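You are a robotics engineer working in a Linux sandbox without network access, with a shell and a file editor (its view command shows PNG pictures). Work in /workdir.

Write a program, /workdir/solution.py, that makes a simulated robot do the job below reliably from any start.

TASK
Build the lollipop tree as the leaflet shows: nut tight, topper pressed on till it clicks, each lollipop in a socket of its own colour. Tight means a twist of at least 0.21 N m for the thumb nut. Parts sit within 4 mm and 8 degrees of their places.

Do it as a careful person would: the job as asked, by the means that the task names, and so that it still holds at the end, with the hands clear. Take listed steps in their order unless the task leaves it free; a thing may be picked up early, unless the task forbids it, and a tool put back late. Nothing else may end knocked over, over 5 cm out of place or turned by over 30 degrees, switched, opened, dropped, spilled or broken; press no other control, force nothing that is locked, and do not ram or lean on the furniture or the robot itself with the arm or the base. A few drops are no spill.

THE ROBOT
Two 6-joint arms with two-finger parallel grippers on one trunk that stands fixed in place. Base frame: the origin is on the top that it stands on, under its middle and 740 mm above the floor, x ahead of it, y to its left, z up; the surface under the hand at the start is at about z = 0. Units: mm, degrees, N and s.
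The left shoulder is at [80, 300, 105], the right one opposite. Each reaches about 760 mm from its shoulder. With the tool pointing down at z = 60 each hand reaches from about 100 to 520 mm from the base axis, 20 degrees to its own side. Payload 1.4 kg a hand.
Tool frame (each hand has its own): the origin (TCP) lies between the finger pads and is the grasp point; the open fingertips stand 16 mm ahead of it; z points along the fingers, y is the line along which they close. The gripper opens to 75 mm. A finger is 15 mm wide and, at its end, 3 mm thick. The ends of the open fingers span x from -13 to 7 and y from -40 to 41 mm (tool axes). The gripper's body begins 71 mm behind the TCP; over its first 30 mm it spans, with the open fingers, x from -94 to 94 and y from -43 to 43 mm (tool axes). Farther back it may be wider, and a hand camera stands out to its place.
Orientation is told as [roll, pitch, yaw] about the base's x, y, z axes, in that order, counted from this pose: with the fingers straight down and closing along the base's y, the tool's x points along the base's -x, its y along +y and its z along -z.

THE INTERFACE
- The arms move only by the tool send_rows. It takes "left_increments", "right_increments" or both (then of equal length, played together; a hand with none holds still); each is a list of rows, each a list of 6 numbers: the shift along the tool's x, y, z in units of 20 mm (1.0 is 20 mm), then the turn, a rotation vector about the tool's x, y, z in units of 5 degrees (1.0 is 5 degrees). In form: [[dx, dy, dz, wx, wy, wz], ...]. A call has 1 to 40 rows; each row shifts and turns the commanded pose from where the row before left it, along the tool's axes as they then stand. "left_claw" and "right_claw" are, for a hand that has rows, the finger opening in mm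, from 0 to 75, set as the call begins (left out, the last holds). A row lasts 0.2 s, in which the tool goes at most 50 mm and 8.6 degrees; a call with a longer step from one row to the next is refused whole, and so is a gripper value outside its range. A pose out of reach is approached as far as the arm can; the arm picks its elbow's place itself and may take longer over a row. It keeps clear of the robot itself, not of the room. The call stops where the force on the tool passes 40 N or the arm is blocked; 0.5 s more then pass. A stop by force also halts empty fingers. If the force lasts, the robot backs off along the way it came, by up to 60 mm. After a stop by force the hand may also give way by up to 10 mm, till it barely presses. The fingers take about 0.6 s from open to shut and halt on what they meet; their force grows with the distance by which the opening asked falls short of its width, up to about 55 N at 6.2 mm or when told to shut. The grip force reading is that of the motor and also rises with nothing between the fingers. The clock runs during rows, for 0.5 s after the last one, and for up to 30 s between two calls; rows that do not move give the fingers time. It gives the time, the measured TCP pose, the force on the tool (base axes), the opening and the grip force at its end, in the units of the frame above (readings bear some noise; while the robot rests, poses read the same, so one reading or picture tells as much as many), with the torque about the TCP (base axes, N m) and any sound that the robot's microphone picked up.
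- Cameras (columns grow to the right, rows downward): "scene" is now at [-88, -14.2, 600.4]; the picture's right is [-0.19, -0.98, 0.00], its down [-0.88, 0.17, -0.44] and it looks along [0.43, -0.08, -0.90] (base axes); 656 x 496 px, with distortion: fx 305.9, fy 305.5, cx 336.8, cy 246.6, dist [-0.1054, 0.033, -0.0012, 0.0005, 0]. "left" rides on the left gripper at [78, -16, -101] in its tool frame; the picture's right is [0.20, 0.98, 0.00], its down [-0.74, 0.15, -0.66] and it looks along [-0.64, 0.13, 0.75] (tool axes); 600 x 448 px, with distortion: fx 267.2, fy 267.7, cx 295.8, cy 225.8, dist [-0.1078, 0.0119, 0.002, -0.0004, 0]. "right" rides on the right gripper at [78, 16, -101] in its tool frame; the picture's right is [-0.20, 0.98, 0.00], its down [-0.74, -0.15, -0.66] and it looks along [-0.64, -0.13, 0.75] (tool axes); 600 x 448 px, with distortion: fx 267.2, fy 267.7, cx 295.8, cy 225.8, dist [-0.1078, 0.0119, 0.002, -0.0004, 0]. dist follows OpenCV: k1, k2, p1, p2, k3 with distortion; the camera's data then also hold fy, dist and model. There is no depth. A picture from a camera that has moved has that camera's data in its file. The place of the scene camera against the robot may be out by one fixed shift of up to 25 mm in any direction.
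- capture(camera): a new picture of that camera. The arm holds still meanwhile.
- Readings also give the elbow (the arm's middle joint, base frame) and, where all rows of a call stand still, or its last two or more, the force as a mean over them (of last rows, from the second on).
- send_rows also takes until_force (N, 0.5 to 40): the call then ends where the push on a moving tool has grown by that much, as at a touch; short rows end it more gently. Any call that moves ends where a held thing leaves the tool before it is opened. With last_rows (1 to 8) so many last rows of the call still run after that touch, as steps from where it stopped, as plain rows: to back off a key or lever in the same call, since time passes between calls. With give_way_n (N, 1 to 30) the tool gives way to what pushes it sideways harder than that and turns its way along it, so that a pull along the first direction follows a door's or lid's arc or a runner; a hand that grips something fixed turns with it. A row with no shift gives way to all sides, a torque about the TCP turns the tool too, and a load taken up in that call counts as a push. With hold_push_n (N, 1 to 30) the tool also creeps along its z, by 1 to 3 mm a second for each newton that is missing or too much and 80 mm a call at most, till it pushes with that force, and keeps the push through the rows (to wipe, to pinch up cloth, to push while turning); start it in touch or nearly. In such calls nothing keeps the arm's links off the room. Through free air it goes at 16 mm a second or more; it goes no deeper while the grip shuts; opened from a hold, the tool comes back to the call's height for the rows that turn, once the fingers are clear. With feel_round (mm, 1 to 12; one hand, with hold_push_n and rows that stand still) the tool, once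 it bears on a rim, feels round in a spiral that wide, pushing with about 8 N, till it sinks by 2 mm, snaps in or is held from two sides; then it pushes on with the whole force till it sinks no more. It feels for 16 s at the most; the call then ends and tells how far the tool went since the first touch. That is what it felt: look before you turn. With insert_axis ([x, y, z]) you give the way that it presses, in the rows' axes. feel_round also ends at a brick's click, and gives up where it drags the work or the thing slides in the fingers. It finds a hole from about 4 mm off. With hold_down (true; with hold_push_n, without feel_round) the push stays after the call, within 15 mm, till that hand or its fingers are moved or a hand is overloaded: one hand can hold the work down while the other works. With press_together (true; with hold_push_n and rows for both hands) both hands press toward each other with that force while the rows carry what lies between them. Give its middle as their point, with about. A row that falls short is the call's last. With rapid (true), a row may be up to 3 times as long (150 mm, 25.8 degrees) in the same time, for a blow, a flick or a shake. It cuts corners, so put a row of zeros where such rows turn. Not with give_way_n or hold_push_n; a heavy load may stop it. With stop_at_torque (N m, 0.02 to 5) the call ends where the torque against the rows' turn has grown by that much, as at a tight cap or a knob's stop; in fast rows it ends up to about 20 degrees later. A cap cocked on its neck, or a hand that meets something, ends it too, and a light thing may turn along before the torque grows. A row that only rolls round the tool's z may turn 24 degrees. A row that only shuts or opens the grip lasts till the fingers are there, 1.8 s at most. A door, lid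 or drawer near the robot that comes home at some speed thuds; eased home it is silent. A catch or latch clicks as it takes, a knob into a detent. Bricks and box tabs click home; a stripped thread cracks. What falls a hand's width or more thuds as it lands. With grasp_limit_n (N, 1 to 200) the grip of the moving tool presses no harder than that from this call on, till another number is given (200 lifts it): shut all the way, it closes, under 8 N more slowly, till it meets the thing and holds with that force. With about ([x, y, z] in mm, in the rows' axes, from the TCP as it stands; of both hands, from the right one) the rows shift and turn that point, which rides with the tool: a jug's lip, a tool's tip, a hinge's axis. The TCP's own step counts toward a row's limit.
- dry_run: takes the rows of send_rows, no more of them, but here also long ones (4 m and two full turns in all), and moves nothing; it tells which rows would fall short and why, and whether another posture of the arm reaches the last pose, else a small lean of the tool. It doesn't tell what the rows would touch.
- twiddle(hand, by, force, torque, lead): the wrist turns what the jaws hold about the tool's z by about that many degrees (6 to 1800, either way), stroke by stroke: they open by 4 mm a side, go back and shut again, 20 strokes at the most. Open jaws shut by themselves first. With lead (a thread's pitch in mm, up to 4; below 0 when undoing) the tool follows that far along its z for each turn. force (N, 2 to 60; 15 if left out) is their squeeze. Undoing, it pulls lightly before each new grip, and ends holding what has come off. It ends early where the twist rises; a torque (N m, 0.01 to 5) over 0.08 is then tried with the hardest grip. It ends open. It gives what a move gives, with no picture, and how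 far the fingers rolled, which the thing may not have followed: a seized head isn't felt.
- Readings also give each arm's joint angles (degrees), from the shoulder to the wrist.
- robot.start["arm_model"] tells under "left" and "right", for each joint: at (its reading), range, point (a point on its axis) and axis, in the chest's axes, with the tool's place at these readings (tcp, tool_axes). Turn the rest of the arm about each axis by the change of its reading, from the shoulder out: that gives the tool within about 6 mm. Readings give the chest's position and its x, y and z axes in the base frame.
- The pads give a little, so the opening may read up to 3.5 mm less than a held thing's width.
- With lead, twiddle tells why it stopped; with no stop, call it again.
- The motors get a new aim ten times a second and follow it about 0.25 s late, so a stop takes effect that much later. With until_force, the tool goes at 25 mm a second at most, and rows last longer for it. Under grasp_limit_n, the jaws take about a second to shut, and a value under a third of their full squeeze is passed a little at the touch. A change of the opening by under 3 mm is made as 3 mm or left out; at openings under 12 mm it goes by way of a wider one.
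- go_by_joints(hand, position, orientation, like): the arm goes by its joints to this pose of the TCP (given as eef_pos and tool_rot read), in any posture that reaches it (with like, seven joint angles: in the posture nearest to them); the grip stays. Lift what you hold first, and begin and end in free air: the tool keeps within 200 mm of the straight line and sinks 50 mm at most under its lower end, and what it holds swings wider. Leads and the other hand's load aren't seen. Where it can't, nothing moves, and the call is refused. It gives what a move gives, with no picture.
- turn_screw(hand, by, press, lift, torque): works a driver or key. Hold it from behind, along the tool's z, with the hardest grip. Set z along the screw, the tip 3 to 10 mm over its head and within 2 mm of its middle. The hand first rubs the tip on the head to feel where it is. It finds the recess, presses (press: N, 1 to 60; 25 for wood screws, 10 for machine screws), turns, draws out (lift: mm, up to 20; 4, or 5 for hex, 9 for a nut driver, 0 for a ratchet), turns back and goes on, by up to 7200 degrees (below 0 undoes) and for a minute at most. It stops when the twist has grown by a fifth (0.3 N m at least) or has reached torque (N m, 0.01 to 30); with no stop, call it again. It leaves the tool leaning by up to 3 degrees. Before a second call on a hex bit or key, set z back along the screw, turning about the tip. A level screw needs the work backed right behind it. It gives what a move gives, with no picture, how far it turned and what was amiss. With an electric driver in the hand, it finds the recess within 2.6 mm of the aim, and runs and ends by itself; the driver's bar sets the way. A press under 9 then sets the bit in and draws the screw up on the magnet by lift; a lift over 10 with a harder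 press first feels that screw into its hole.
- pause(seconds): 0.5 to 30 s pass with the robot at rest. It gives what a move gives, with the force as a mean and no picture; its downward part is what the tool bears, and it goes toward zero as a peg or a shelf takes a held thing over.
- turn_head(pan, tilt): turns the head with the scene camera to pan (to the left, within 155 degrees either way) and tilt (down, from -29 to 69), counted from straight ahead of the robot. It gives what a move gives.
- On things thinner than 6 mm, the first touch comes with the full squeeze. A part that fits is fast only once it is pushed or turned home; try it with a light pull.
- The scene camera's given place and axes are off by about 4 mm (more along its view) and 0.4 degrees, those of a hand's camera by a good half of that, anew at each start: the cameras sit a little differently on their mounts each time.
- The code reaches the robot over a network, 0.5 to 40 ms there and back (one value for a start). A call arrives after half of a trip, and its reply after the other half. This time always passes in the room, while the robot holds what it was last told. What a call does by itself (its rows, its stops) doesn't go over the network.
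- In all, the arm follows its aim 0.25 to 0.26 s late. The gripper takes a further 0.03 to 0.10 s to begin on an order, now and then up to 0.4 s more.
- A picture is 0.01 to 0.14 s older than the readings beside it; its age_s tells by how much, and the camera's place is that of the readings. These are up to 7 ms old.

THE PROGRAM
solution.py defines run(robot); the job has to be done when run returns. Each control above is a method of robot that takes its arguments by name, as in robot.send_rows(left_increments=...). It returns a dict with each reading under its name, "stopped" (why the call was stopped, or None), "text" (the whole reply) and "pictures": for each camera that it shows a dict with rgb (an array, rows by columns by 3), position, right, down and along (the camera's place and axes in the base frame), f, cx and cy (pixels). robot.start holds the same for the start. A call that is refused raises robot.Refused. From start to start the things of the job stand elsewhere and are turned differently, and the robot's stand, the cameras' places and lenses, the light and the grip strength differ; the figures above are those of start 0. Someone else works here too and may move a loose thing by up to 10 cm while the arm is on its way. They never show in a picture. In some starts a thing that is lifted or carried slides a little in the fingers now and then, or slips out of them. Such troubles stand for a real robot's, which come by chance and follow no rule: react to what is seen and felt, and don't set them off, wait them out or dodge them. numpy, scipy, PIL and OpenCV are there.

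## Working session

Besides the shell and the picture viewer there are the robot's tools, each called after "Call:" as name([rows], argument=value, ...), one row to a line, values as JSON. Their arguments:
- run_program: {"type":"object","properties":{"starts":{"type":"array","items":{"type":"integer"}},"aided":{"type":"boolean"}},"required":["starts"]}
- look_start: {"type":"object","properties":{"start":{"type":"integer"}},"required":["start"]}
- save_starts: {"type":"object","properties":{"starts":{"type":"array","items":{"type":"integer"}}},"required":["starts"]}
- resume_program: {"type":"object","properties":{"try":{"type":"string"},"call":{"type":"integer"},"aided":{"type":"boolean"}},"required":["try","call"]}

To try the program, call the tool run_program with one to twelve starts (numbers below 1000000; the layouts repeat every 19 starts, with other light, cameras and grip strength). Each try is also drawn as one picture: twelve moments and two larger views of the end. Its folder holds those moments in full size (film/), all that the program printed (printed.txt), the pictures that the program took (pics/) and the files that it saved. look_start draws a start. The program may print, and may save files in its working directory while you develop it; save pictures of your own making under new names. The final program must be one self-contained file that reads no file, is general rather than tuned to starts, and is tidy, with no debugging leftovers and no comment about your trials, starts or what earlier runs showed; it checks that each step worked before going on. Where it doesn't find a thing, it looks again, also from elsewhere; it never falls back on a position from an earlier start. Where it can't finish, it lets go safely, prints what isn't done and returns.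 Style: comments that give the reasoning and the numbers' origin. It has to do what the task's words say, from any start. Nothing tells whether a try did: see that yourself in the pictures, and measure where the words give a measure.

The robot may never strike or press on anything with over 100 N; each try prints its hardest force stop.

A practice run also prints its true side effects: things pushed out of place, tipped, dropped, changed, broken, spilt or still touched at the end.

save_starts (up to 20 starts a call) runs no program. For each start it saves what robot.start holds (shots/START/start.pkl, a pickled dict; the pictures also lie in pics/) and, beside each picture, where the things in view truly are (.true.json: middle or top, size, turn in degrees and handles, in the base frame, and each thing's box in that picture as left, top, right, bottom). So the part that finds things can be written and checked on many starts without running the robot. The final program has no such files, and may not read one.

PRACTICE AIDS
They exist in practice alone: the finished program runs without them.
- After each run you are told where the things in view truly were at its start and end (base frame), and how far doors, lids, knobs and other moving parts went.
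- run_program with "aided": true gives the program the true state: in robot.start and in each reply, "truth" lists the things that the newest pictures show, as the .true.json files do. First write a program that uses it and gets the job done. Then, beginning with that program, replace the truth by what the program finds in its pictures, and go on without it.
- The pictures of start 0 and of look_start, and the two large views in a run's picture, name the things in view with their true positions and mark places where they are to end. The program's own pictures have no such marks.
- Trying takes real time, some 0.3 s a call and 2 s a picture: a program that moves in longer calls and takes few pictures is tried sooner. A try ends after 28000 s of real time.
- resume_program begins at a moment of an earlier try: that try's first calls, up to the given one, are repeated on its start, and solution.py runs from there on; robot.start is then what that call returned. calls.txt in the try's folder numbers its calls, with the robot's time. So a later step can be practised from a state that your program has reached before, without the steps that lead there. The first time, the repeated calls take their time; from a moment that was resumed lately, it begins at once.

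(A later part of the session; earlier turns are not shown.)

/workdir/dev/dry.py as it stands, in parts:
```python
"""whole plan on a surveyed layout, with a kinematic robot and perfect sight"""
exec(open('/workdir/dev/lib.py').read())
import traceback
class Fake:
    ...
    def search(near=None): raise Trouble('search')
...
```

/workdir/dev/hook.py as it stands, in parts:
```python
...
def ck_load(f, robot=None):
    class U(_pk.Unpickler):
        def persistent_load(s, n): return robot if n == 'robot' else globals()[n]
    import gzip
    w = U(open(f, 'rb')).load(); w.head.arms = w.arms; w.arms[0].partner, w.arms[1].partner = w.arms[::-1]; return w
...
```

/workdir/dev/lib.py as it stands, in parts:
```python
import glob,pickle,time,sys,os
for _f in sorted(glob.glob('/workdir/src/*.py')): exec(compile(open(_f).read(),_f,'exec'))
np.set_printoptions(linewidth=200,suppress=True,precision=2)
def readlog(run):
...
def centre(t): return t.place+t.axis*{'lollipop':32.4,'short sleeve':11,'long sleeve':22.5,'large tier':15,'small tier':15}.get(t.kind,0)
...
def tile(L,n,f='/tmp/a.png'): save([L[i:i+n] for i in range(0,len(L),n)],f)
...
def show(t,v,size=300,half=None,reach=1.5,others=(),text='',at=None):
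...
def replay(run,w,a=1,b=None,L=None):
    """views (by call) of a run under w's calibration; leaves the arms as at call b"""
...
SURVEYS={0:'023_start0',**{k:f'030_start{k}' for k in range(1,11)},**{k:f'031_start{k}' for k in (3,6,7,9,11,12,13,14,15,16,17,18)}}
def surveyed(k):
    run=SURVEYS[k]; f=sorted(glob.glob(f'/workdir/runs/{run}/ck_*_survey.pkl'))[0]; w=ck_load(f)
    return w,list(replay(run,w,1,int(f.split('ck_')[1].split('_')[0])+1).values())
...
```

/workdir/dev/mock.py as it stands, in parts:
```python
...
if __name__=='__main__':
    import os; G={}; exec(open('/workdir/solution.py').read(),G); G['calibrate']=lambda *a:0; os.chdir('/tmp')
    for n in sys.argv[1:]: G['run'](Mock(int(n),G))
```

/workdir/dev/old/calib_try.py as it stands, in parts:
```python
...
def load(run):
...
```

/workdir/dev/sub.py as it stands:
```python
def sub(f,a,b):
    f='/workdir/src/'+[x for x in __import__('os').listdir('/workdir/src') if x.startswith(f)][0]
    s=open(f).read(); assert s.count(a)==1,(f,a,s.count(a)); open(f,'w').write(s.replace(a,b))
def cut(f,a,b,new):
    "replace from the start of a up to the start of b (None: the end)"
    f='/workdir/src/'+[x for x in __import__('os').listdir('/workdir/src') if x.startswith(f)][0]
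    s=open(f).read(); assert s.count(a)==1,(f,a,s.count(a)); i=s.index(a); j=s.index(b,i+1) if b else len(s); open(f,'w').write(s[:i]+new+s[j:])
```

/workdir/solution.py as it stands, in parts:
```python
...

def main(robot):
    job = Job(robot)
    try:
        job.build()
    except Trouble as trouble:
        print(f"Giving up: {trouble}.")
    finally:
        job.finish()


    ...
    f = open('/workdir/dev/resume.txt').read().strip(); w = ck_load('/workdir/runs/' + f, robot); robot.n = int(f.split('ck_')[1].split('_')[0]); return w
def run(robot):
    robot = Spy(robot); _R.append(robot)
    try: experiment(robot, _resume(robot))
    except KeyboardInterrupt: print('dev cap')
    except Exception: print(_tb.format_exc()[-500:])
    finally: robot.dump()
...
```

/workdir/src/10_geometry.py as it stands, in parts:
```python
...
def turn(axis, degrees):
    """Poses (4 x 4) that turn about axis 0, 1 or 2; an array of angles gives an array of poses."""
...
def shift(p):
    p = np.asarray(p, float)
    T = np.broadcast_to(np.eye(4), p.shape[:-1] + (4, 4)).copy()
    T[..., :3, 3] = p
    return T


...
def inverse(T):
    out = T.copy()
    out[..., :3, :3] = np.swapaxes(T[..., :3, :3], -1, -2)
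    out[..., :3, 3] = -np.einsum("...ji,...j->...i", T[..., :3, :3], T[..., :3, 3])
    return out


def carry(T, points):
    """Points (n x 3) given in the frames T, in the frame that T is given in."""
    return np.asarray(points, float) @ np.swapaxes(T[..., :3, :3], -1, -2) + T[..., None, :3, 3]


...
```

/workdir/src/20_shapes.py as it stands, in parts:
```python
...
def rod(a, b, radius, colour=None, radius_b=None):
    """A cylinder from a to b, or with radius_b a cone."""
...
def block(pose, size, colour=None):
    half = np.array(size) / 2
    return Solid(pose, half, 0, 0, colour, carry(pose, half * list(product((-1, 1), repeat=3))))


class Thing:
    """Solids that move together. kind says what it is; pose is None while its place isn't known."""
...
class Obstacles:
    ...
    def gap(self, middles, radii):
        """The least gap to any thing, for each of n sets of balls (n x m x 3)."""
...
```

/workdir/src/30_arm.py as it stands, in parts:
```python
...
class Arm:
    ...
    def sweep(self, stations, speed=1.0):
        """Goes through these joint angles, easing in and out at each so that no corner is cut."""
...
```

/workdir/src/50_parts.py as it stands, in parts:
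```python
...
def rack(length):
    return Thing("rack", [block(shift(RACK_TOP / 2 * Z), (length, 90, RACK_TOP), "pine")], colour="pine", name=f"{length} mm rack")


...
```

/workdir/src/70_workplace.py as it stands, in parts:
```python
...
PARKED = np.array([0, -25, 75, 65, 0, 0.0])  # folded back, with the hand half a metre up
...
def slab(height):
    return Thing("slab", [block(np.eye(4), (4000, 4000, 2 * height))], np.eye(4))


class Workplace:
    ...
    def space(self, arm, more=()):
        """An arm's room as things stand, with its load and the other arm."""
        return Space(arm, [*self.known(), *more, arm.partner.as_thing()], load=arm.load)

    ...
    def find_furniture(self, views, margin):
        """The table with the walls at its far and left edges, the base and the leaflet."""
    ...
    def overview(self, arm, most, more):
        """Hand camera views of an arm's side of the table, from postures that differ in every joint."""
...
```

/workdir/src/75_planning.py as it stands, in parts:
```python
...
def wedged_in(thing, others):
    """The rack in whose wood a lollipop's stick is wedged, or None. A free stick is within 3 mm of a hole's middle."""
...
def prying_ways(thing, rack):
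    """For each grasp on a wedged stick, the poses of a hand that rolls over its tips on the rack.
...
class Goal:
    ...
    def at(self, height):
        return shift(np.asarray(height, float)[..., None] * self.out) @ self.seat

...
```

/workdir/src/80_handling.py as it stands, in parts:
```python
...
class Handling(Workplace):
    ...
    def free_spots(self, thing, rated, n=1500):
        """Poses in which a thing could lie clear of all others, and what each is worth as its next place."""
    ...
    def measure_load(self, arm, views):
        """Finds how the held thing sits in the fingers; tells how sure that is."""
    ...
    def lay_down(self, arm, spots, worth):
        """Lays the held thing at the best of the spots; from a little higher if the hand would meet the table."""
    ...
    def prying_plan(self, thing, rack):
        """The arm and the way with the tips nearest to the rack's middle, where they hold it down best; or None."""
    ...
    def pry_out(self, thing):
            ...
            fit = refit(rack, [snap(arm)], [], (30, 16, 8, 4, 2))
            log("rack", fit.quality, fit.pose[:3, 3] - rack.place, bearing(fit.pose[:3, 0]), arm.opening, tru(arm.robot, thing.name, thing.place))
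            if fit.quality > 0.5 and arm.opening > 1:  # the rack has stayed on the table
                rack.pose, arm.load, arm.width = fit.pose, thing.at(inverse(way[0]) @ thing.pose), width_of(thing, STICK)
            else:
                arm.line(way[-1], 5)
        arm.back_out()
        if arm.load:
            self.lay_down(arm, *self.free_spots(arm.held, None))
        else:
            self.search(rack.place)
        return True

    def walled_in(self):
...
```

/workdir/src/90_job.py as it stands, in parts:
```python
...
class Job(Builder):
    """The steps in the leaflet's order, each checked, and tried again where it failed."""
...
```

```bash
cd /workdir; cat > /tmp/p4.py <<'E'
exec(open('/workdir/dev/lib.py').read())
def log(*a): print('   ',*a)
ims=[]
for run in sorted(glob.glob('/workdir/runs/060_start*')+glob.glob('/workdir/runs/059_start*')):
  w=ck_load(glob.glob(run+'/ck_*_survey.pkl')[0]); w.play=12; w.failed=[]
  line=[l for l in open(run+'/log.txt') if ' rack 0' in l][0]; c=int(line.split()[0])
  thing=[t for t in w.things if wedged_in(t,w.things)][0]; rk=wedged_in(thing,w.things)
  arm,k=w.prying_plan(thing,rk); way=prying_ways(thing,rk)[k]
  V=replay(run,w,c,c+1); v=V[c]; w.things.remove(thing)
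  arm.load=thing.at(inverse(way[0])@thing.pose); tr=np.array(eval(line.split('array(')[1].split(')')[0]))
  print(run[-12:],'before',centre(arm.held)-tr, arm.load.place, arm.load.axis)
  ims.append(show(arm.held,v,300))
  w.measure_load(arm,[v]); print('    after',centre(arm.held)-tr, arm.load.place, arm.load.axis, 'truth in tool',carry(inverse(arm.pose),[tr]))
  ims.append(show(arm.held,v,300))
tile(ims,4)
E
python /tmp/p4.py
```

```text
059_start114 before [-11.94   2.1    1.65] [ 20.     0.   -39.78] [-0.6  0.   0.8]
    held 0.0 [ 1.13 -0.44  1.12] [-14.21 -68.23 -21.38] 1.6
    after [-11.94   2.1    1.65] [ 20.     0.   -39.78] [-0.6  0.   0.8] truth in tool [[-5.48 -3.37 -3.77]]
/059_start19 before [-8.34 -2.61  0.46] [ 20.    -0.   -39.91] [-0.6 -0.   0.8]
    held -0.27636310078597487 [ 2.36 -1.51  2.4 ] [3.18 1.42 2.27] 1.5
    after [-8.34 -2.61  0.46] [ 20.    -0.   -39.91] [-0.6 -0.   0.8] truth in tool [[-6.68 -0.58 -9.07]]
/059_start38 before [  6.17 -16.71  -2.51] [ 20.     0.   -39.96] [-0.52  0.    0.86]
    held -0.0057154594884565825 [ 1.1  -0.33  1.01] [ 7.56 83.69 35.27] 1.8
    after [  6.17 -16.71  -2.51] [ 20.     0.   -39.96] [-0.52  0.    0.86] truth in tool [[ -4.26  11.03 -24.21]]
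/059_start57 before [-2.15  2.68  7.41] [ 20.    -0.   -40.43] [-0.56  0.    0.83]
    held 0.14899264717176622 [ 0.83 -0.12  0.73] [ 1.27 81.35 16.81] 2.7
    after [-2.15  2.68  7.41] [ 20.    -0.   -40.43] [-0.56  0.    0.83] truth in tool [[ 5.06  2.45 -6.45]]
/059_start76 before [-13.17   5.52  10.81] [ 20.     0.   -37.97] [-0.52 -0.    0.86]
    held 0.0 [-0.01 -0.   -0.  ] [-20.68  32.26 -18.55] 2.6
    after [-13.17   5.52  10.81] [ 20.     0.   -37.97] [-0.52 -0.    0.86] truth in tool [[ 3.07 -0.06  7.71]]
/059_start95 before [-11.96   0.42   2.62] [ 20.    -0.   -41.25] [-0.6 -0.   0.8]
    held 0.14214612064530213 [ 0.76 -0.48  0.84] [ 1.47 78.04 23.58] 1.7
    after [-11.96   0.42   2.62] [ 20.    -0.   -41.25] [-0.6 -0.   0.8] truth in tool [[-6.46 -1.48 -5.39]]
060_start114 before [-12.21   1.1    0.85] [ 20.     0.   -39.58] [-0.6  0.   0.8]
    held -0.0002479945640313265 [ 2.67 -0.98  4.96] [ -2.54 -62.45   8.94] 1.6
    after [-12.21   1.1    0.85] [ 20.     0.   -39.58] [-0.6  0.   0.8] truth in tool [[-6.52 -3.51 -4.25]]
/060_start19 before [-9.95 -1.69  1.44] [ 20.     0.   -41.31] [-0.6 -0.   0.8]
    held 0.19853708377770465 [ 3.55 -2.08  2.85] [7.14 6.39 5.5 ] 1.8
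    after [-9.95 -1.69  1.44] [ 20.     0.   -41.31] [-0.6 -0.   0.8] truth in tool [[-6.94 -0.64 -8.49]]
/060_start57 before [-15.86  -0.09  11.73] [ 20.    -0.   -40.29] [-0.52 -0.    0.86]
    held 0.0 [0.04 0.03 0.02] [-17.59  27.31 -11.11] 2.3
    after [-15.86  -0.09  11.73] [ 20.    -0.   -40.29] [-0.52 -0.    0.86] truth in tool [[-1.46  3.99  6.2 ]]
/060_start95 before [-13.63  -0.02   1.81] [ 20.   -0.  -40.5] [-0.6 -0.   0.8]
    held 0.0 [ 2.04 -0.14  1.7 ] [-31.24 -79.66   6.35] 1.7
    after [-13.63  -0.02   1.81] [ 20.   -0.  -40.5] [-0.6 -0.   0.8] truth in tool [[-8.03 -2.52 -4.14]]
```

```bash
cd /workdir; python - <<'E'
exec(open('/workdir/dev/sub.py').read())
sub('80','''            self.lay_down(arm, *self.free_spots(arm.held, None))
        else:
            self.search(rack.place)
        return True
''','''            self.lay_down(arm, *self.free_spots(arm.held, None))
            self.things.remove(thing := self.things[-1])  # the stick has slid in the fingers, so its place is sought anew
        self.search(thing.place * [1, 1, 0])
        return True
''')
sub('80','''            self.things.remove(thing := self.things[-1])  # the stick has slid in the fingers, so its place is sought anew
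''','''            thing = self.things.pop()  # the stick has slid in the fingers, so it doesn't lie just where it was meant to
''')
E
cat /tmp/u1.py; cat dev/dry.py; cat src/40_camera.py
```

```text
exec(open('/workdir/dev/lib.py').read())
def log(*a): pass
L=readlog('050_start23')
class R: start=L[0][2]; Refused=Exception
w=Job(R)
V=replay('050_start23',w,1,9,L)
views=list(V.values())
w.find_furniture(views,25)
print('table',w.table[:3,3],bearing(w.table[:3,0]),'wall y',w.table[1,3]+620,'base',w.tree[0].place,'leaflet',w.things[0].place)
unknown = [slab(100), Thing("post", [rod(0 * Z, 160 * Z, 50)], w.tree[0].pose),
                   Thing("leaflet", [block(turn(1, 22) @ shift((80, 0, 160)), (210, 490, 330))], w.things[0].pose)]
a=w.arms[0]
replay('050_start23',w,100,34,L)
S=w.space(a,unknown)
print(a.q,S.gap(np.array([a.q,PARKED])))
for q in (a.q,PARKED):
    mid,rad=a.balls(q,S.hand)
    print(sorted((round(float((t.distance(mid)-rad).min())),t.name,int((t.distance(mid)-rad).argmin())) for t in w.known()+unknown)[:3])
for s in np.linspace(0,1,21): print(round(s,2),S.gap(np.array([a.q+(PARKED-a.q)*s])),end=' ')
for seed in range(5):
    S.rng=np.random.default_rng(seed); t=time.time()
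    try: print(S.route(PARKED))
    except Trouble as e: print(e,time.time()-t)
w2,_=surveyed(4); print(w2.table[:3,3],w2.table[1,3]+620)
"""whole plan on a surveyed layout, with a kinematic robot and perfect sight"""
exec(open('/workdir/dev/lib.py').read())
import traceback
class Fake:
    class Refused(Exception): pass
    def __init__(s,w): s.w=w; s.r=dict(w.arms[1].reply); s.T={a.name:a.read.copy() for a in w.arms}; s.width=0; s.n=0; s.r['clock']=0
    def send_rows(s,**k):
        s.n+=1
        for h in s.T:
            rows=k.get(h+'_increments',[]); assert len(rows)<=40
            for r in rows:
                r=np.array(r)*[20,20,20,5,5,5]; assert norm(r[:3])<50 and norm(r[3:])<8.6,r
                s.T[h]=s.T[h]@pose_of(r); s.r['clock']+=.2
            s.r[h+'_eef_pos']=s.T[h][:3,3].copy(); s.r[h+'_tool_rot']=Rotation.from_matrix((s.T[h]@TOOL_DOWN)[:3,:3]).as_euler('xyz',degrees=True)
            s.r[h+'_wrist_force']=[0,0,0]
            if h+'_claw' in k: s.r[h+'_opening']=k[h+'_claw'] or s.width
        s.r['stopped']=None; s.r['text']=''
        return dict(s.r)
EV=[]
def log(*a): EV.append(a)
def snap(arm): return arm.last_view
def ready(w):
    w.play=12; w.__dict__.setdefault('searched',None); w.__dict__.setdefault('failed',[]); R=Fake(w)
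    for a in w.arms: a.robot=R; a.width=0; a.aim=a.read
    pick=w.pick
    def p(arm,thing,grasp,part=BODY):
        R.width=width_of(thing,part); ok=pick(arm,thing,grasp,part); EV.append(('pick',thing.name,part,ok,thing.place.round())); return ok
    w.pick=p; w.finds_as_known=lambda t,v:True
    def search(near=None): raise Trouble('search')
    w.search=search
    return R
def put(w,goal):
    n=len(EV); t0=time.time()
    try:
        arm=w.fetch(goal); w.bring(arm,goal)
        if goal.mark: w.watch(arm,goal)
        assert w.line_up(arm,goal); arm.line(goal.at(15 if not goal.mark else 0)@inverse(arm.load.pose)); w.leave(arm,goal); r=''
    except Trouble as e:
        r='FAIL '+str(e)+str([f.name for f in traceback.extract_tb(e.__traceback__)][1:])
        try: w.free_hands()
        except Trouble as e: r+=' +'+str(e)
        w.tree.append(goal.thing.at(goal.seat))
    ev=EV[n:]; picks=[e for e in ev if e[0]=='pick']; nw=any(e[0]=='watch' and isinstance(e[-1],str) for e in ev)
    if r or len(picks)>2 or nw or time.time()-t0>25: print('  ',goal.thing.name,r,[(e[1][:8],e[2],e[3],e[4].tolist()) for e in picks],'nowatch'*nw,round(time.time()-t0),flush=True)
def whole(w):
    n=len(EV); t0=time.time(); w.make_room()
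    z=HEIGHTS['base']
    for thing in sleeve('short sleeve'),tier('large tier'),sleeve('long sleeve'),tier('small tier'):
        put(w,Goal(thing,w.tree[0],shift(z*Z),STUD_TOP+5-z,(0,12,25,40))); z+=HEIGHTS[thing.kind]
    put(w,Goal(nut(),w.tree[0],shift(THREAD_TOP*Z),STUD_TOP+4-THREAD_TOP,(0,12)))
    w.screw_plan(Goal(nut(),w.tree[0],shift(STACK_TOP*Z),STUD_TOP+8-STACK_TOP)); w.tree[-1].pose=w.tree[0].pose@shift(STACK_TOP*Z)
    upper,thing=w.tiers[1],topper(); hub=HEIGHTS[upper.kind]
    put(w,Goal(thing,upper,shift(Z*(hub+STUD_TOP-STACK_TOP-TOPPER_DEPTH+length_of(thing)))@FLIP,TOPPER_DEPTH+4,mark=rod(Z*hub,Z*(hub+13),16,'brass')))
    w.press_plan(w.tree[-1])
    for t in w.tiers:
        for g in w.socket_goals(t): put(w,g)
if __name__=='__main__':
  for k in map(int,sys.argv[1:]):
    run=SURVEYS[k]; w=ck_load(sorted(glob.glob(f'/workdir/runs/{run}/ck_*_survey.pkl'))[0]); R=ready(w); t0=time.time(); print('layout',k,[t.name for t in w.missing()],flush=True)
    w.tree[0].pose=w.tree[0].pose@turn(2,37*k)
    try: whole(w)
    except Exception: print(traceback.format_exc()[-700:])
    print('  cpu',round(time.time()-t0),'clock',round(R.r['clock']),flush=True)


# ----------------------------------------------------------------------------------------------
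# Cameras
# ----------------------------------------------------------------------------------------------

class Lens:
    """A camera's optics, with OpenCV's distortion. Points are in the camera's frame."""

    def __init__(self, picture):
        self.focus = np.array([picture["f"], picture["fy"]])
        self.middle = np.array([picture["cx"], picture["cy"]])
        self.dist = np.array(picture["dist"], float)
        self.size = np.array(picture["rgb"].shape[1::-1])

    def pixels(self, points):
        depth = points[..., 2]
        x, y = points[..., 0] / np.maximum(depth, 1e-3), points[..., 1] / np.maximum(depth, 1e-3)
        k1, k2, p1, p2, _ = self.dist
        rr = x * x + y * y
        radial = 1 + (k1 + k2 * np.minimum(rr, 3)) * np.minimum(rr, 3)  # the formula folds back outside the picture
        bent = np.stack([x * radial + 2 * p1 * x * y + p2 * (rr + 2 * x * x),
                         y * radial + p1 * (rr + 2 * y * y) + 2 * p2 * x * y], -1)
        return np.where((depth > 1)[..., None], np.clip(bent * self.focus + self.middle, -9e3, 9e3), -9e3)

    def rays(self, pixels):
        flat = ((np.asarray(pixels, float) - self.middle) / self.focus).reshape(-1, 1, 2)
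        flat = cv2.undistortPointsIter(flat, np.eye(3), self.dist, None, None, (cv2.TERM_CRITERIA_COUNT, 20, 0))
        return unit(np.c_[flat[:, 0], np.ones(len(flat))]).reshape(np.shape(pixels)[:-1] + (3,))


def sample(image, pixels, smooth=True):
    """The image's values at any array of pixels; zero outside it."""
    flat = pixels.reshape(-1, 2).astype(np.float32)
    padded = np.r_[flat, np.zeros((-len(flat) % 1024 or 1024, 2), np.float32)].reshape(-1, 1024, 2)
    values = cv2.remap(image, padded, None, cv2.INTER_LINEAR if smooth else cv2.INTER_NEAREST)
    return values.reshape((-1,) + image.shape[2:])[:len(flat)].reshape(pixels.shape[:-1] + image.shape[2:])


def unhidden(lens, mount, opening, pad):
    """The part of a hand camera's picture that the hand itself leaves free."""
    fingers = [[(x, s * (opening / 2 + y), z) for z, back, thick in rows for x in (back, 6.5) for y in (0, thick)]
               for s in (-1, 1) for rows in zip(FINGER, FINGER[1:])]
    body = [(x, y, z) for x in (-94, -40, 8) for y in np.linspace(-52, 52, 5) for z in (-58, -95)]
    hidden = np.zeros(lens.size[::-1], np.uint8)
    for piece in fingers + [body]:
        cv2.fillConvexPoly(hidden, cv2.convexHull(lens.pixels(carry(inverse(mount), piece)).round().astype(np.int32)), 1)
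    return 1 - cv2.dilate(hidden, cv2.getStructuringElement(cv2.MORPH_ELLIPSE, (2 * pad + 1,) * 2))


class View:
    """A picture and where its camera stood. Its owner is an arm or the head; the given arms may be in its way."""

    def __init__(self, picture, owner, arms):
        self.rgb, self.lens, self.owner = picture["rgb"], Lens(picture), owner
        self.links = [arm.links() for arm in arms]
        self.given = frame(picture["position"], picture["along"], picture["right"])
        self.on_hand = isinstance(owner, Arm)
        if self.on_hand:
            self.q, self.opening = owner.q + owner.hang(owner.q), owner.opening
            self.given = inverse(owner.read) @ self.given
        self.correct()

    def correct(self):
        """Places the camera by what is known of its errors by now."""
        self.pose = self.mount = mounted(self.given, self.owner.mount)
        self.free = np.ones(self.rgb.shape[:2], np.uint8)
        if self.on_hand:
            self.tool = self.owner.stand @ forward(self.q + self.owner.zeros, self.owner.side)
            self.pose = self.tool @ self.mount
            # 5 mm of unknown mount move the fingers' image by 14 px.
            self.free = unhidden(self.lens, self.mount, self.opening, 16 if self.owner.doubt else 3)
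        self.free[:2] = self.free[-2:] = self.free[:, :2] = self.free[:, -2:] = 0

    @property
    def eye(self):
        return self.pose[:3, 3]

    def pixels(self, points):
        return self.lens.pixels((points - self.eye) @ self.pose[:3, :3])

    def rays(self, pixels):
        return self.lens.rays(pixels) @ self.pose[:3, :3].T

    def scale(self, point):
        """Pixels to the millimetre at a point."""
        return self.lens.focus[0] / norm(point - self.eye)

    def sees(self, points):
        return sample(self.free, self.pixels(np.asarray(points, float)), False) > 0

    def colours(self, points):
        return sample(self.rgb, self.pixels(points)).astype(np.float32)


class Head:
    """The head with the scene camera."""

    name = "scene"

    def __init__(self, robot, arms):
        self.robot, self.arms, self.mount = robot, arms, np.zeros(6)

    def look(self, pan):
        self.robot.turn_head(pan=float(pan), tilt=55)  # at this tilt the table's whole depth is in the picture
        return View(self.robot.capture(camera="scene")["pictures"]["scene"], self, self.arms)


def snap(arm):
    arm.last_view = View(arm.robot.capture(camera=arm.name)["pictures"][arm.name], arm, [arm])
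    return arm.last_view


def mounted(given, error):
    return shift(error[:3]) @ given @ pose_of(np.r_[0, 0, 0, error[3:]])
```

```bash
cd /workdir; nproc; cat > /tmp/u2.py <<'E'
import sys; A=sys.argv[1:]; sys.argv=sys.argv[:1]
__name__='x'
exec(open('/workdir/dev/dry.py').read())
for k in map(int,A):
  run=SURVEYS[k] if k!=23 else '050_start23'
  L=readlog(run)
  for seed,dy in ((0,0),(1,-15),(2,-30)):
    RNG=np.random.default_rng(seed)
    class R: start=L[0][2]; Refused=Exception
    w=Job(R)
    caps=[i for i,l in enumerate(L) if l[0]=='capture']; V=replay(run,w,1,caps[3]+1,L); views=list(V.values())
    for a in w.arms: a.last_view=views[3]
    Lr=[i for i in caps if L[i][1]['camera']=='right'][0]; w2=Job(R); w.arms[1].last_view=replay(run,w2,Lr,Lr+1,L)[Lr]
    w.find_furniture(views[:3],25)
    for t in w.room:
        if t.kind=='wall': t.pose=shift([0,dy,0])@w.table
    unknown=[slab(100), Thing("post", [rod(0 * Z, 160 * Z, 50)], w.tree[0].pose),Thing("leaflet", [block(turn(1, 22) @ shift((80, 0, 160)), (210, 490, 330))], w.things[0].pose)]
    F=Fake(w)
    for a in w.arms: a.robot=F; a.aim=a.read
    for a in w.arms: a.sweep([a.q - [0, 25, 0, 0, 0, 0], np.r_[a.q[0], PARKED[1:]]])
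    out=[]; t0=time.time()
    for a in w.arms:
        g=w.space(a,unknown).gap(np.array([PARKED]))[0]
        try: out.append((round(g),len(w.overview(a,12,unknown))))
        except Trouble as e: out.append((round(g),'FAIL',str(e)))
    print(k,seed,'wall y',round(w.table[1,3]+620+dy),out,round(time.time()-t0),flush=True)
E
(for ks in "1 4" "5 14" "23 2" "9 12"; do timeout 560 python /tmp/u2.py $ks > "/tmp/u2_${ks// /_}.txt" 2>&1 & done; wait); cat /tmp/u2_*.txt
```

```text
2
1 0 wall y 432 [(6, 13), (25, 13)] 3
1 1 wall y 417 [(-9, 13), (25, 13)] 7
1 2 wall y 402 [(-24, 13), (25, 13)] 4
4 0 wall y 436 [(11, 13), (25, 13)] 3
4 1 wall y 421 [(-4, 13), (25, 13)] 4
4 2 wall y 406 [(-19, 13), (25, 13)] 3
Traceback (most recent call last):
  File "/tmp/u2.py", line 13, in <module>
    Lr=[i for i in caps if L[i][1]['camera']=='right'][0]; w2=Job(R); w.arms[1].last_view=replay(run,w2,Lr,Lr+1,L)[Lr]
       ~~~~~~~~~~~~~~~~~~~~~~~~~~~~~~~~~~~~~~~~~~~~~~~^^^
IndexError: list index out of range
5 0 wall y 444 [(18, 13), (25, 13)] 3
5 1 wall y 429 [(3, 13), (25, 13)] 4
5 2 wall y 414 [(-12, 13), (25, 13)] 3
14 0 wall y 436 [(11, 13), (25, 13)] 4
14 1 wall y 421 [(-4, 13), (25, 13)] 5
14 2 wall y 406 [(-19, 13), (25, 13)] 3
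9 0 wall y 732 [(25, 13), (25, 13)] 3
9 1 wall y 717 [(25, 13), (25, 13)] 4
9 2 wall y 702 [(25, 13), (25, 13)] 3
12 0 wall y 432 [(7, 13), (25, 13)] 4
12 1 wall y 417 [(-8, 13), (25, 13)] 4
12 2 wall y 402 [(-23, 13), (25, 13)] 4
```

```bash
cd /workdir; grep -h "slipped" runs/*/printed.txt | sort | uniq -c; grep -l "tier slipped" runs/*/printed.txt; ls runs | grep -E "^(030|031|050)"; cat /tmp/t14.py /tmp/t18.py
```

```text
      4     raise Trouble(f"the {lost.name} slipped out of the fingers")
      3 <run_path>.Trouble: the nut slipped out of the fingers
      1 <run_path>.Trouble: the yellow lollipop slipped out of the fingers
      1 Trying again: the green lollipop slipped out of the fingers.
      1 Trying again: the large tier slipped out of the fingers.
      2 Trying again: the nut slipped out of the fingers.
      1 Trying again: the purple lollipop slipped out of the fingers.
      2 Trying again: the short sleeve slipped out of the fingers.
      2 Trying again: the yellow lollipop slipped out of the fingers.
runs/030_start5/printed.txt
030_start1
030_start10
030_start2
030_start3
030_start4
030_start5
030_start6
030_start7
030_start8
030_start9
031_start11
031_start12
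031_start13
031_start14
031_start15
031_start16
031_start17
031_start18
031_start3
031_start6
031_start7
031_start9
050_start20
050_start21
050_start22
050_start23
050_start24
050_start25
050_start27
050_start29
050_start32
050_start33
050_start34
050_start37
exec(open('/workdir/dev/lib.py').read())
import re,collections
C=collections.Counter()
for run in sorted(glob.glob('/workdir/runs/%s_start*'%sys.argv[1])):
    L=pickle.load(open(run+'/log.pkl','rb')); w=None; n=0
    for i,(name,kw,r) in enumerate(L):
        for l in r.get('text','').split('\n'):
            if not l.startswith(('left_','right_','clock','chest','head')) and 'allow a turn' not in l: C[re.sub(r'[-\d.]+','#',l)[:110]]+=1
        m=[l for l in r.get('text','').split('\n') if 'leant' in l]
        if m and glob.glob(run+'/ck_*_survey.pkl'):
            w=w or ck_load(sorted(glob.glob(run+'/ck_*_survey.pkl'))[0]); n+=1
            if n>6: continue
            for a in w.arms: a.note(r)
            arm=w.arms['right' in m[0]]; mid,rad=arm.balls(arm.q,hand_balls(arm.opening,arm.side))
            g=sorted((round(float((t.distance(mid[:10])-rad[:10]).min())),t.name,int((t.distance(mid[:10])-rad[:10]).argmin())) for t in w.known() if t.kind!='trunk' or norm(t.place-arm.foot)>50)[:2]
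            print(run[14:],i,m[0],arm.q.round(),'elbow',mid[2].round(),'wrist',mid[7].round(),g,'wall y',round(w.table[1,3]+620))
for k,v in C.most_common(): print(v,k)
import pickle,glob,sys,numpy as np,re
for run in sorted(glob.glob('/workdir/runs/%s_start*'%sys.argv[1])):
    T=open(run+'/log.txt').read().split('\n')
    for j,l in enumerate(T):
        if ' lost ' in l:
            print(run[14:],'|',T[j-1][:70],'|',l,'|',' / '.join(x[:60] for x in T[j+1:j+3]))
```

```bash
cd /workdir; for d in runs/050_start* runs/031_start*; do echo "== $d: $(cat $d/printed.txt | tr '\n' '|' | cut -c1-330)"; done
```

```text
== runs/050_start20: Trying again: the controller keeps the arm from going there.|Trying again: the controller keeps the arm from going there.|The tree is built.|
== runs/050_start21: The tree is built.|
== runs/050_start22: The tree is built.|
== runs/050_start23: Giving up: no clear way for the arm.|While clearing the hands: no clear way for the arm.|Not done: the sleeves and tiers; the nut; the topper; the lower lollipops; the upper lollipops|
== runs/050_start24: The tree is built.|
== runs/050_start25: The tree is built.|
== runs/050_start27: Trying again: the controller keeps the arm from going there.|Trying again: the yellow lollipop sits badly in the fingers.|Trying again: the controller keeps the arm from going there.|The tree is built.|
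== runs/050_start29: The tree is built.|
== runs/050_start32: The tree is built.|
== runs/050_start33: The tree is built.|
== runs/050_start34: The tree is built.|
== runs/050_start37: The tree is built.|
== runs/031_start11: The tree is built.|
== runs/031_start12: The tree is built.|
== runs/031_start13: Trying again: the controller keeps the arm from going there.|The tree is built.|
== runs/031_start14: The tree is built.|
== runs/031_start15: Trying again: the arm met something on its way.|The tree is built.|
== runs/031_start16: The tree is built.|
== runs/031_start17: Trying again: the short sleeve slipped out of the fingers.|Trying again: the nut slipped out of the fingers.|Trying again: the purple lollipop doesn't go into its place.|The tree is built.|
== runs/031_start18: Trying again: the arm met something on its way.|Trying again: the arm met something on its way.|Trying again: the arm met something on its way.|The tree is built.|
== runs/031_start3: The tree is built.|
== runs/031_start6: Trying again: the purple lollipop slipped out of the fingers.|The tree is built.|
== runs/031_start7: The tree is built.|
== runs/031_start9: The tree is built.|
```

```bash
cd /workdir; cat src/60_fitting.py src/68_calibration.py
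```

```text
# ----------------------------------------------------------------------------------------------
# Laying a thing's shape over pictures
# ----------------------------------------------------------------------------------------------

# Each colour as a stretch in the plane of log(red / green) and log(green / blue), from its look in
# glare to its look in shade, and half the stretch's width. Lights and cameras shift it by 0.06.
COLOURS = {"red": ((0.65, 0.02), (1.6, 0.3), 0.24), "orange": ((0.68, 0.7), (0.72, 1.6), 0.2),
           "yellow": ((0.15, 0.85), (0.2, 1.9), 0.2), "brass": ((0.26, 0.9), (0.42, 1.7), 0.24),
           "green": ((-0.45, 0.55), (-0.8, 1.05), 0.24), "purple": ((0.25, -0.35), (0.6, -0.9), 0.2),
           "pink": ((0.5, -0.24), (0.85, -0.26), 0.18), "wood": ((0.16, 0.18), (0.34, 0.42), 0.12),
           "white": ((0.0, 0.0), (0.06, 0.1), 0.17), "pine": ((0.26, 0.42), (0.45, 0.65), 0.13)}


def tint(rgb):
    logs = np.log(rgb.astype(np.float32) + 6)  # the 6 keeps the grain of dark pixels from counting as colour
    return logs[..., 0] - logs[..., 1], logs[..., 1] - logs[..., 2]


def likeness(tints, colour):
    """From 0 to 1, how well tints match a colour."""
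    (a, b), (far_a, far_b), width = COLOURS[colour]
    a, b, da, db = tints[0] - a, tints[1] - b, far_a - a, far_b - b
    along = np.clip((a * da + b * db) / (da * da + db * db), 0, 1)
    return np.clip(2 - 1.5 * np.hypot(a - along * da, b - along * db) / width, 0, 1)


def contrast(inside, outside, colour):
    """From 0 to 1, how much two colours look like the two sides of the edge of a thing of this colour."""
    if colour == "steel":  # it has any look but that of the red base behind it
        return contrast(outside, inside, "red")
    own = likeness(tint(inside), colour)
    if colour in ("white", "pine"):  # pale things differ from the table more in brightness than in tint
        channel = 2 if colour == "white" else 1
        return own * np.clip(np.log((inside[..., channel] + 6) / (outside[..., channel] + 6)) / 0.3, 0, 1)
    return np.clip(own - likeness(tint(outside), colour), 0, 1)


def outline(solid, eye, spacing):
    """Points on a solid's outline as seen from the eye, with outward directions; in the thing's frame."""
    middle = solid.pose[:3, 3]
    ahead, distance = unit(middle - eye), norm(middle - eye)
    across = np.array(square_to(ahead))
    if solid.corners is None:
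        n = max(12, int(2 * np.pi * solid.skin / spacing))
        out, lean = ring(1, 0, n)[:, :2] @ across, solid.skin / distance
        return middle + solid.skin * (out * np.sqrt(1 - lean**2) - ahead * lean), out
    rays = solid.corners - eye
    flat = rays @ across.T / np.maximum(rays @ ahead, 1)[:, None] * distance
    hull = cv2.convexHull(flat.astype(np.float32), returnPoints=False)[:, 0]
    hull = np.r_[hull, hull[0]]
    length = np.r_[0, np.cumsum(norm(np.diff(flat[hull], axis=0)))]
    n = int(np.clip(length[-1] / spacing, 12, 70))
    where = np.interp((np.arange(n) + 0.5) / n * length[-1], length, np.arange(len(hull)))
    a, b = solid.corners[hull[where.astype(int)]], solid.corners[hull[where.astype(int) + 1]]
    points = a + (b - a) * (where % 1)[:, None]
    out = unit(np.cross(b - a, points - eye))
    return points, out * np.sign(np.sum(out * (points - middle), 1))[:, None]


def hidden(points, view, things):
    """For each point, whether one of the things stands between it and the camera.

    The camera's own hand is in view.free, and the trunk's padded shape is too generous to tell by.
    """
    rays = view.eye - points
    steps = np.r_[1.5:20:2.5, 20:70:5, 70:norm(rays).max():9]
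    way = points[:, None] + unit(rays)[:, None] * np.minimum(steps, norm(rays)[:, None])[..., None]
    low, high, covered = way.min((0, 1)), way.max((0, 1)), np.zeros(len(points), bool)
    for thing in [*things, *view.links]:
        a, b = thing.bounds()
        if thing.name not in (view.owner.name, "trunk") and (a < high).all() and (b > low).all():
            near = np.nonzero(((way > a) & (way < b)).all(-1))
            covered[near[0][thing.distance(way[near]) < -0.2]] = True
    return covered


class Edges:
    """A thing's outline in one view, and where the picture shows an edge near each point of it."""

    def __init__(self, thing, view, reach, others):
        self.view, eye = view, carry(inverse(thing.pose), [view.eye])[0]
        scale = view.scale(thing.place)
        pieces = [(k, *outline(solid, eye, max(1.5, 2.5 / scale))) for k, solid in enumerate(thing.solids) if solid.colour]
        solid = np.concatenate([np.full(len(points), k) for k, points, _ in pieces])
        points, out = (np.concatenate([piece[k] for piece in pieces]) for k in (1, 2))
        placed, beside = carry(thing.pose, points), carry(thing.pose, points + 0.5 * out)
        shown = view.sees(placed)
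        if shown.any():
            shown[shown] = ~hidden(beside[shown], view, [thing, *others])
        self.solid, self.points = solid[shown], points[shown]
        pixels = view.pixels(placed[shown])
        tangent = unit(view.pixels(placed + np.cross(beside - placed, unit(placed - view.eye)))[shown] - pixels)
        self.normal = tangent[:, ::-1] * [1, -1]
        self.normal *= np.sign(np.sum(self.normal * (view.pixels(beside[shown]) - pixels), 1))[:, None]
        self.pixels, self.strength = pixels, np.zeros(len(pixels))
        if len(pixels):
            self.search(thing, max(1.5, reach * scale), scale)

    def search(self, thing, reach, scale):
        """Colours are read every half pixel across the outline, and compared 2 px to either side."""
        n = int(np.ceil(2 * reach))
        offsets = np.arange(-n - 4, n + 5) / 2
        across = self.pixels[:, None] + self.normal[:, None] * offsets[:, None]
        rgb, free = sample(self.view.rgb, across).astype(np.float32), sample(self.view.free, across, False)
        inside, outside, score = rgb[:, :-8].copy(), rgb[:, 8:], np.zeros((len(rgb), 2 * n + 1))
        for k in np.unique(self.solid):
            solid, mine = thing.solids[k], self.solid == k
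            if solid.corners is not None and solid.radius and solid.radius * scale < 2.5:
                inside[mine] = rgb[mine, 2:-6]  # a thin rod is narrower than that
            score[mine] = contrast(inside[mine], outside[mine], solid.colour)
        # The edge lies where the colour changes fastest from the inner one to the outer one.
        slope = np.sum((rgb[:, 3:-5] - rgb[:, 5:-3]) * unit(inside - outside), -1)
        score *= free[:, :-8] * free[:, 8:]
        best = (score * np.sqrt(np.maximum(slope, 0)) / (1 + (offsets[4:-4] / reach) ** 2 / 2)).argmax(1)
        rows = np.arange(len(rgb))
        way = unit(inside[rows, best] - outside[rows, best])
        near = best[:, None] + np.arange(1, 8)
        drop = np.maximum(-np.diff(np.sum(rgb[rows[:, None], near] * way[:, None], -1)), 0) ** 2 + 1e-6
        found = np.sum(drop * (offsets[near[:, :-1]] + 0.25), 1) / drop.sum(1)
        self.pixels = self.pixels + self.normal * found[:, None]
        self.strength = score[rows, best] * np.clip(slope[rows, best] / 6, 0, 1)

    def misses(self, pose):
        return np.sum((self.view.pixels(carry(pose, self.points)) - self.pixels) * self.normal, 1)


class Fit:
    """The pose at which a thing's outline best meets the edges in some views.

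    spread tells how far the present pose may be out: mm along and degrees about the given axes,
    through the thing's origin. share is, for each solid, the part of its visible outline that was
    found, and count the number of outline points that it rests on.
    """

    def __init__(self, thing, views, spread, reaches=(5, 2.5, 1.2), others=(), axes=np.eye(4)):
        about = shift(thing.place) @ frame(np.zeros(3), axes[:3, 2], axes[:3, 0])
        rest, spread, x = inverse(about) @ thing.pose, np.array(spread, float), np.zeros(6)

        def posed(x):
            return about @ pose_of(x * spread) @ rest

        for reach in reaches:
            edges = [Edges(thing.at(posed(x)), view, reach, others) for view in views]

            def misses(x):
                pose = posed(x)
                return np.concatenate([np.zeros(0)] + [e.misses(pose) for e in edges])

            strength = np.concatenate([np.zeros(0)] + [e.strength for e in edges])
            # Neighbouring points share their errors, so a view counts as 25 of them at the most.
            weight = np.concatenate([np.zeros(0)] + [e.strength * min(1, 5 / np.sqrt(e.strength.sum() + 1)) for e in edges])
            wide = np.concatenate([np.zeros(0)] + [np.full(len(e.points), reach * e.view.scale(thing.place)) for e in edges])
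            for narrowing in (0.6, 0.35, 0.2):
                tolerance = np.maximum(0.5, wide * narrowing)
                trust = weight / tolerance / np.sqrt(1 + (misses(x) / tolerance) ** 2)
                x, covariance = least_squares(lambda x: np.r_[trust * misses(x), x], x, 1)
        self.pose, self.doubt = posed(x), np.sqrt(np.diag(covariance)) * spread
        solid = np.concatenate([np.zeros(0, int)] + [e.solid for e in edges])
        self.count = np.bincount(solid, minlength=len(thing.solids))
        met = (strength > 0.3) & (np.abs(misses(x)) < np.maximum(1.0, 0.6 * wide))
        self.share = np.bincount(solid, met, len(thing.solids)) / np.maximum(self.count, 1)
        self.quality, self.edges = met.sum() / max(len(met), 1), edges


# ----------------------------------------------------------------------------------------------
# Finding the robot's own errors
# ----------------------------------------------------------------------------------------------

def ray_misses(first, second, a, b):
    """For rays a and b from the camera poses first and second, two angles: by which they fail to
    meet, and by which they fail to meet on the table."""
    a, b = np.einsum("...ij,...j->...i", first[..., :3, :3], a), np.einsum("...ij,...j->...i", second[..., :3, :3], b)
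    apart, normal = first[..., :3, 3] - second[..., :3, 3], np.cross(a, b)
    skew = np.sum(normal * apart, 1) / np.hypot(norm(np.cross(a, apart)), norm(np.cross(b, apart)))
    grounded = unit(apart - a * first[..., 2, 3:] / np.minimum(a[:, 2:], -0.05))
    return skew, np.sum(np.cross(b, grounded) * unit(normal), 1) / 2


def common_features(views):
    """Spots of wood grain and print that two views share: rows of both views' numbers, a weight and two rays."""
    sift, found = cv2.SIFT_create(900, contrastThreshold=0.012, enable_precise_upscale=True), []
    for view in views:
        spots, looks = sift.detectAndCompute(cv2.cvtColor(view.rgb, cv2.COLOR_RGB2GRAY), view.free)
        if len(spots) < 2:
            raise Trouble("a camera shows nothing")
        found.append((view.lens.rays([spot.pt for spot in spots]), np.sqrt(looks / looks.sum(1, keepdims=True))))
    rows = []
    for i, j in combinations(range(len(views)), 2):
        unlike = 1 - found[i][1] @ found[j][1].T
        best = unlike.argmin(1)
        two_best = np.partition(unlike, 1, axis=1)
        a, b = found[i][0], found[j][0][best]
        # A match has to stand out from the next best, and agree with the readings within 7 degrees.
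        good = (two_best[:, 0] < 0.6 * two_best[:, 1]) & (np.abs(ray_misses(views[i].pose, views[j].pose, a, b)[0]) < 0.12)
        a, b = a[good], b[good]
        if len(a) < 12:
            continue
        _, fitting = cv2.findEssentialMat(a[:, :2] / a[:, 2:], b[:, :2] / b[:, 2:], np.eye(3), cv2.RANSAC, 0.99, 0.004, 60)
        n = 0 if fitting is None else np.count_nonzero(fitting)
        if n >= 12:  # no pair of views counts for more than 25 spots: they share its cameras' errors
            keep = np.flatnonzero(fitting)[::1 + n // 60]
            rows.append(np.c_[np.tile([i, j, min(1, np.sqrt(25 / len(keep)))], (len(a), 1)), a, b][keep])
    if not rows:
        raise Trouble("the pictures have nothing in common")
    return np.concatenate(rows)


class Calibration:
    """The errors of both arms and of the three cameras, as a set of views tells them."""

    # How large they may be, by the robot's description. For each arm: the joints' zeros (degrees),
    # its camera's place (mm) and turn (degrees), its foot's place and lean; then the head's camera.
    SPREAD = np.array(([2.5] * 6 + [2.5] * 3 + [0.3] * 3 + [8, 8, 3, 0.3, 0.6]) * 2 + [15] * 3 + [0.4] * 3)

    def __init__(self, arms, head, views):
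        self.arms, self.head, self.views = arms, head, list(views)
        self.x, self.features = np.zeros(len(self.SPREAD)), common_features(views)

    def cameras(self, x):
        """The poses of all views under these errors, which the arms and the head keep."""
        errors, given = x * self.SPREAD, np.array([view.given for view in self.views])
        self.head.mount = errors[-6:]
        poses = mounted(given, self.head.mount)
        for arm, own in zip(self.arms, np.split(errors[:-6], 2)):
            arm.correct(own)
            mine = [view.owner is arm for view in self.views]
            q = np.array([view.q for view in self.views if view.owner is arm])
            poses[mine] = arm.stand @ forward(q + arm.zeros, arm.side) @ mounted(given[mine], arm.mount)
        return poses

    def spot_misses(self, cameras):
        """Two rays to one spot have to meet, and those to wood grain have to meet at z = 0 (px)."""
        first, second = cameras[self.features[:, :2].T.astype(int)]
        misses = ray_misses(first, second, self.features[:, 3:6], self.features[:, 6:])
        return np.concatenate(misses) * self.views[0].lens.focus[0]

    def spot_weights(self, tolerance):
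        skew, height = np.split(self.spot_misses(self.cameras(self.x)) / tolerance, 2)
        trust = self.features[:, 2] / np.sqrt(1 + skew**2) / tolerance
        return np.r_[trust, trust / (1 + height**2) * (tolerance < 3)]

    def apply(self):
        self.cameras(self.x)
        for arm in self.arms:
            arm.doubt = 0.0
        for view in self.views:
            view.correct()

    def by_spots(self):
        """A first answer, which needs no knowledge of the things; tells how far rays still miss (px)."""
        for tolerance in (20, 10, 5, 2.5, 1.5, 1, 1, 0.7, 0.7):  # px; false matches fade out as it shrinks
            weights = self.spot_weights(tolerance)
            self.x, _ = least_squares(lambda x: np.r_[weights * self.spot_misses(self.cameras(x)), x], self.x, 1)
        self.apply()
        return np.median(np.abs(self.spot_misses(self.cameras(self.x))[:len(self.features)]))

    def by_things(self, things, reaches):
        """Moves the errors and the things together till all outlines meet; tells how far they miss (px)."""
        n = len(self.x)
        for reach in reaches:
            seen = [(k, i, Edges(thing, view, reach, ())) for k, thing in enumerate(things)
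                    for i, view in enumerate(self.views) if view.sees(thing.place) and view.scale(thing.place) > 0.38]
            rows = np.concatenate([
                np.c_[np.tile([k, i, reach * e.view.scale(things[k].place)], (len(e.points), 1)),
                      e.strength * min(1, 4 / np.sqrt(e.strength.sum())), e.points, e.pixels, e.normal][e.strength > 0.2]
                for k, i, e in seen if e.strength.sum() > 5])
            which, where = rows[:, :2].T.astype(int)
            wide, weight, points, pixels, normals = rows[:, 2], rows[:, 3], rows[:, 4:7], rows[:, 7:9], rows[:, 9:]
            lenses = {view.owner: view.lens for view in self.views}
            shown_by = [np.array([view.owner is owner for view in self.views])[where] for owner in lenses]
            free = np.array([(30, 30, 0.1, 0.1, 0.1, 30) if rests(thing) else [30] * 6 for thing in things])
            starts = [laid_flat(thing) if rests(thing) else thing.pose for thing in things]

            def posed(y):
                return np.array([mounted_about(pose, step) for pose, step in zip(starts, y * free)])

            def misses(cameras, poses):
                local, found = carry((inverse(cameras)[:, None] @ poses)[where, which], points[:, None])[:, 0], pixels.copy()
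                for lens, mine in zip(lenses.values(), shown_by):
                    found[mine] = lens.pixels(local[mine])
                return np.r_[np.sum((found - pixels) * normals, 1), self.spot_misses(cameras)]

            y = np.zeros((len(things), 6))
            for narrowing in (0.6, 0.3):
                cameras, poses, tolerance = self.cameras(self.x), posed(y), np.maximum(0.5, wide * narrowing)
                r = misses(cameras, poses)
                trust = np.r_[weight / np.hypot(tolerance, r[:len(rows)]), self.spot_weights(max(0.7, reach / 3))]
                J = np.zeros((len(r), n + y.size), np.float32)
                for j in range(n):
                    J[:, j] = (misses(self.cameras(self.x + 1e-3 * np.eye(n)[j]), poses) - r) / 1e-3 * trust
                for j in range(6):  # a point hangs on one thing alone, so all things can be nudged at once
                    slope = (misses(cameras, posed(y + 1e-4 * np.eye(6)[j])) - r) / 1e-4 * trust
                    J[np.arange(len(rows)), n + 6 * which + j] = slope[:len(rows)]
                J = csr_matrix(J).astype(float)
                change = np.linalg.solve((J.T @ J).toarray() + np.eye(n + y.size), J.T @ (trust * r) + np.r_[self.x, y.ravel()])
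                self.x, y = self.x - change[:n], y - change[n:].reshape(-1, 6)
            for thing, pose in zip(things, posed(y)):
                thing.pose = pose
            self.apply()
        return np.median(np.abs(misses(self.cameras(self.x), posed(y))[:len(rows)]))
```

```bash
cd /workdir; cat > dev/final.py <<'E'
"""src -> final solution (without the dev-only lines)"""
import glob,re,sys,ast
s=''.join(open(f).read() for f in sorted(glob.glob('/workdir/src/*.py')))
out=[l for l in s.split('\n') if not re.match(r'\s*(log|ck|dump)\(',l)]
s='\n'.join(out).replace('def main(robot):','def run(robot):')
ast.parse(s); assert not re.search(r'\b(_tb|tru|ck|dump)\b|[^.]\blog\(',s)
open(sys.argv[1] if len(sys.argv)>1 else '/workdir/solution.py','w').write(s); print(len(out),'lines')
E
python dev/final.py /tmp/final.py; python -m pyflakes /tmp/final.py 2>&1 | head; python - <<'E'
import ast,re,collections
s=open('/tmp/final.py').read(); t=ast.parse(s)
words=collections.Counter(re.findall(r'[A-Za-z_]\w*',re.sub(r'#.*|"""[\s\S]*?"""','',s)))
for n in ast.walk(t):
    if isinstance(n,(ast.FunctionDef,ast.ClassDef)) and words[n.name]<2: print('unused def',n.name)
    if isinstance(n,ast.FunctionDef):
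        st={x.id for x in ast.walk(n) if isinstance(x,ast.Name) and isinstance(x.ctx,ast.Store)}|{a.arg for a in n.args.args}
        ld={x.id for x in ast.walk(n) if isinstance(x,ast.Name) and isinstance(x.ctx,ast.Load)}
        u=st-ld-{'_','self'}
        if u: print(n.name,'unused local',u)
at=collections.defaultdict(set)
for n in ast.walk(t):
    if isinstance(n,ast.Attribute): at[n.attr].add(type(n.ctx).__name__)
print('attr only stored',[k for k,v in at.items() if v=={'Store'}])
for n in t.body:
    if isinstance(n,ast.Assign):
        for x in ast.walk(n):
            if isinstance(x,ast.Name) and isinstance(x.ctx,ast.Store) and words[x.id]<2: print('unused const',x.id)
print('long lines',collections.Counter(len(l)//10*10 for l in s.split('\n') if len(l)>120))
E
```

```text
python3.13: No module named pyflakesTraceback (most recent call last):
  File "/workdir/dev/final.py", line 6, in <module>
    ast.parse(s); assert not re.search(r'\b(_tb|tru|ck|dump)\b|[^.]\blog\(',s)
                         ^^^^^^^^^^^^^^^^^^^^^^^^^^^^^^^^^^^^^^^^^^^^^^^^^^^^^
AssertionError
Traceback (most recent call last):
  File "<stdin>", line 2, in <module>
FileNotFoundError: [Errno 2] No such file or directory: '/tmp/final.py'
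```

```bash
cd /workdir; sed -i 's/|\[^.\]\\blog\\(/|[^.]\\blog\\((?!red|green)/' dev/final.py; cat dev/final.py | tail -3; python dev/final.py /tmp/final.py; cat > dev/lint.py <<'E'
import ast,re,collections,sys
s=open(sys.argv[1]).read(); t=ast.parse(s)
words=collections.Counter(re.findall(r'[A-Za-z_]\w*',re.sub(r'#.*|"""[\s\S]*?"""','',s)))
for n in ast.walk(t):
    if isinstance(n,(ast.FunctionDef,ast.ClassDef)) and words[n.name]<2: print('unused def',n.name)
    if isinstance(n,ast.FunctionDef):
        st={x.id for x in ast.walk(n) if isinstance(x,ast.Name) and isinstance(x.ctx,ast.Store)}|{a.arg for a in n.args.args}
        ld={x.id for x in ast.walk(n) if isinstance(x,ast.Name) and isinstance(x.ctx,ast.Load)}
        u=st-ld-{'_','self'}
        if u: print(n.name,'unused local',u)
at=collections.defaultdict(set)
for n in ast.walk(t):
    if isinstance(n,ast.Attribute): at[n.attr].add(type(n.ctx).__name__)
print('attr only stored',[k for k,v in at.items() if v=={'Store'}])
for n in t.body:
    if isinstance(n,ast.Assign):
        for x in ast.walk(n):
            if isinstance(x,ast.Name) and isinstance(x.ctx,ast.Store) and words[x.id]<2: print('unused const',x.id)
print('long lines',collections.Counter(len(l)//10*10 for l in s.split('\n') if len(l)>120))
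import builtins,symtable
top=set(symtable.symtable(s,'x','exec').get_identifiers())
def walk(tb):
    for y in tb.get_symbols():
        if y.is_global() and y.is_referenced() and y.get_name() not in defined and not hasattr(builtins,y.get_name()): print('undefined',y.get_name(),'in',tb.get_name())
    for c in tb.get_children(): walk(c)
tb=symtable.symtable(s,'x','exec'); defined={y.get_name() for y in tb.get_symbols() if y.is_assigned() or y.is_imported() or y.is_namespace()}
walk(tb)
E
python dev/lint.py /tmp/final.py; grep -n "\.doubt\|\.edges\|by_spots\|self.calibration" /tmp/final.py
```

```text
s='\n'.join(out).replace('def main(robot):','def run(robot):')
ast.parse(s); assert not re.search(r'\b(_tb|tru|ck|dump)\b|[^.]\blog\((?!red|green)',s)
open(sys.argv[1] if len(sys.argv)>1 else '/workdir/solution.py','w').write(s); print(len(out),'lines')
2739 lines
unused def run
pry_out unused local {'stopped'}
attr only stored ['edges']
unused const LOOSE
long lines Counter({120: 38, 130: 8})
416:        self.doubt = 0.07  # error per mm of reach: 4 degrees, until the errors are known
449:        return carry(self.stand, middles), radii + self.doubt * norm(middles - self.foot)
755:            self.free = unhidden(self.lens, self.mount, self.opening, 16 if self.owner.doubt else 3)
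1040:        self.pose, self.doubt = posed(x), np.sqrt(np.diag(covariance)) * spread
1045:        self.quality, self.edges = met.sum() / max(len(met), 1), edges
1491:            arm.doubt = 0.0
1495:    def by_spots(self):
1731:        self.calibration = Calibration(self.arms, self.head, views)
1732:        self.calibration.by_spots()
1736:            miss = self.calibration.by_things([t for t in self.tree + self.things if t.kind not in ("leaflet", "rack")], reaches)
```

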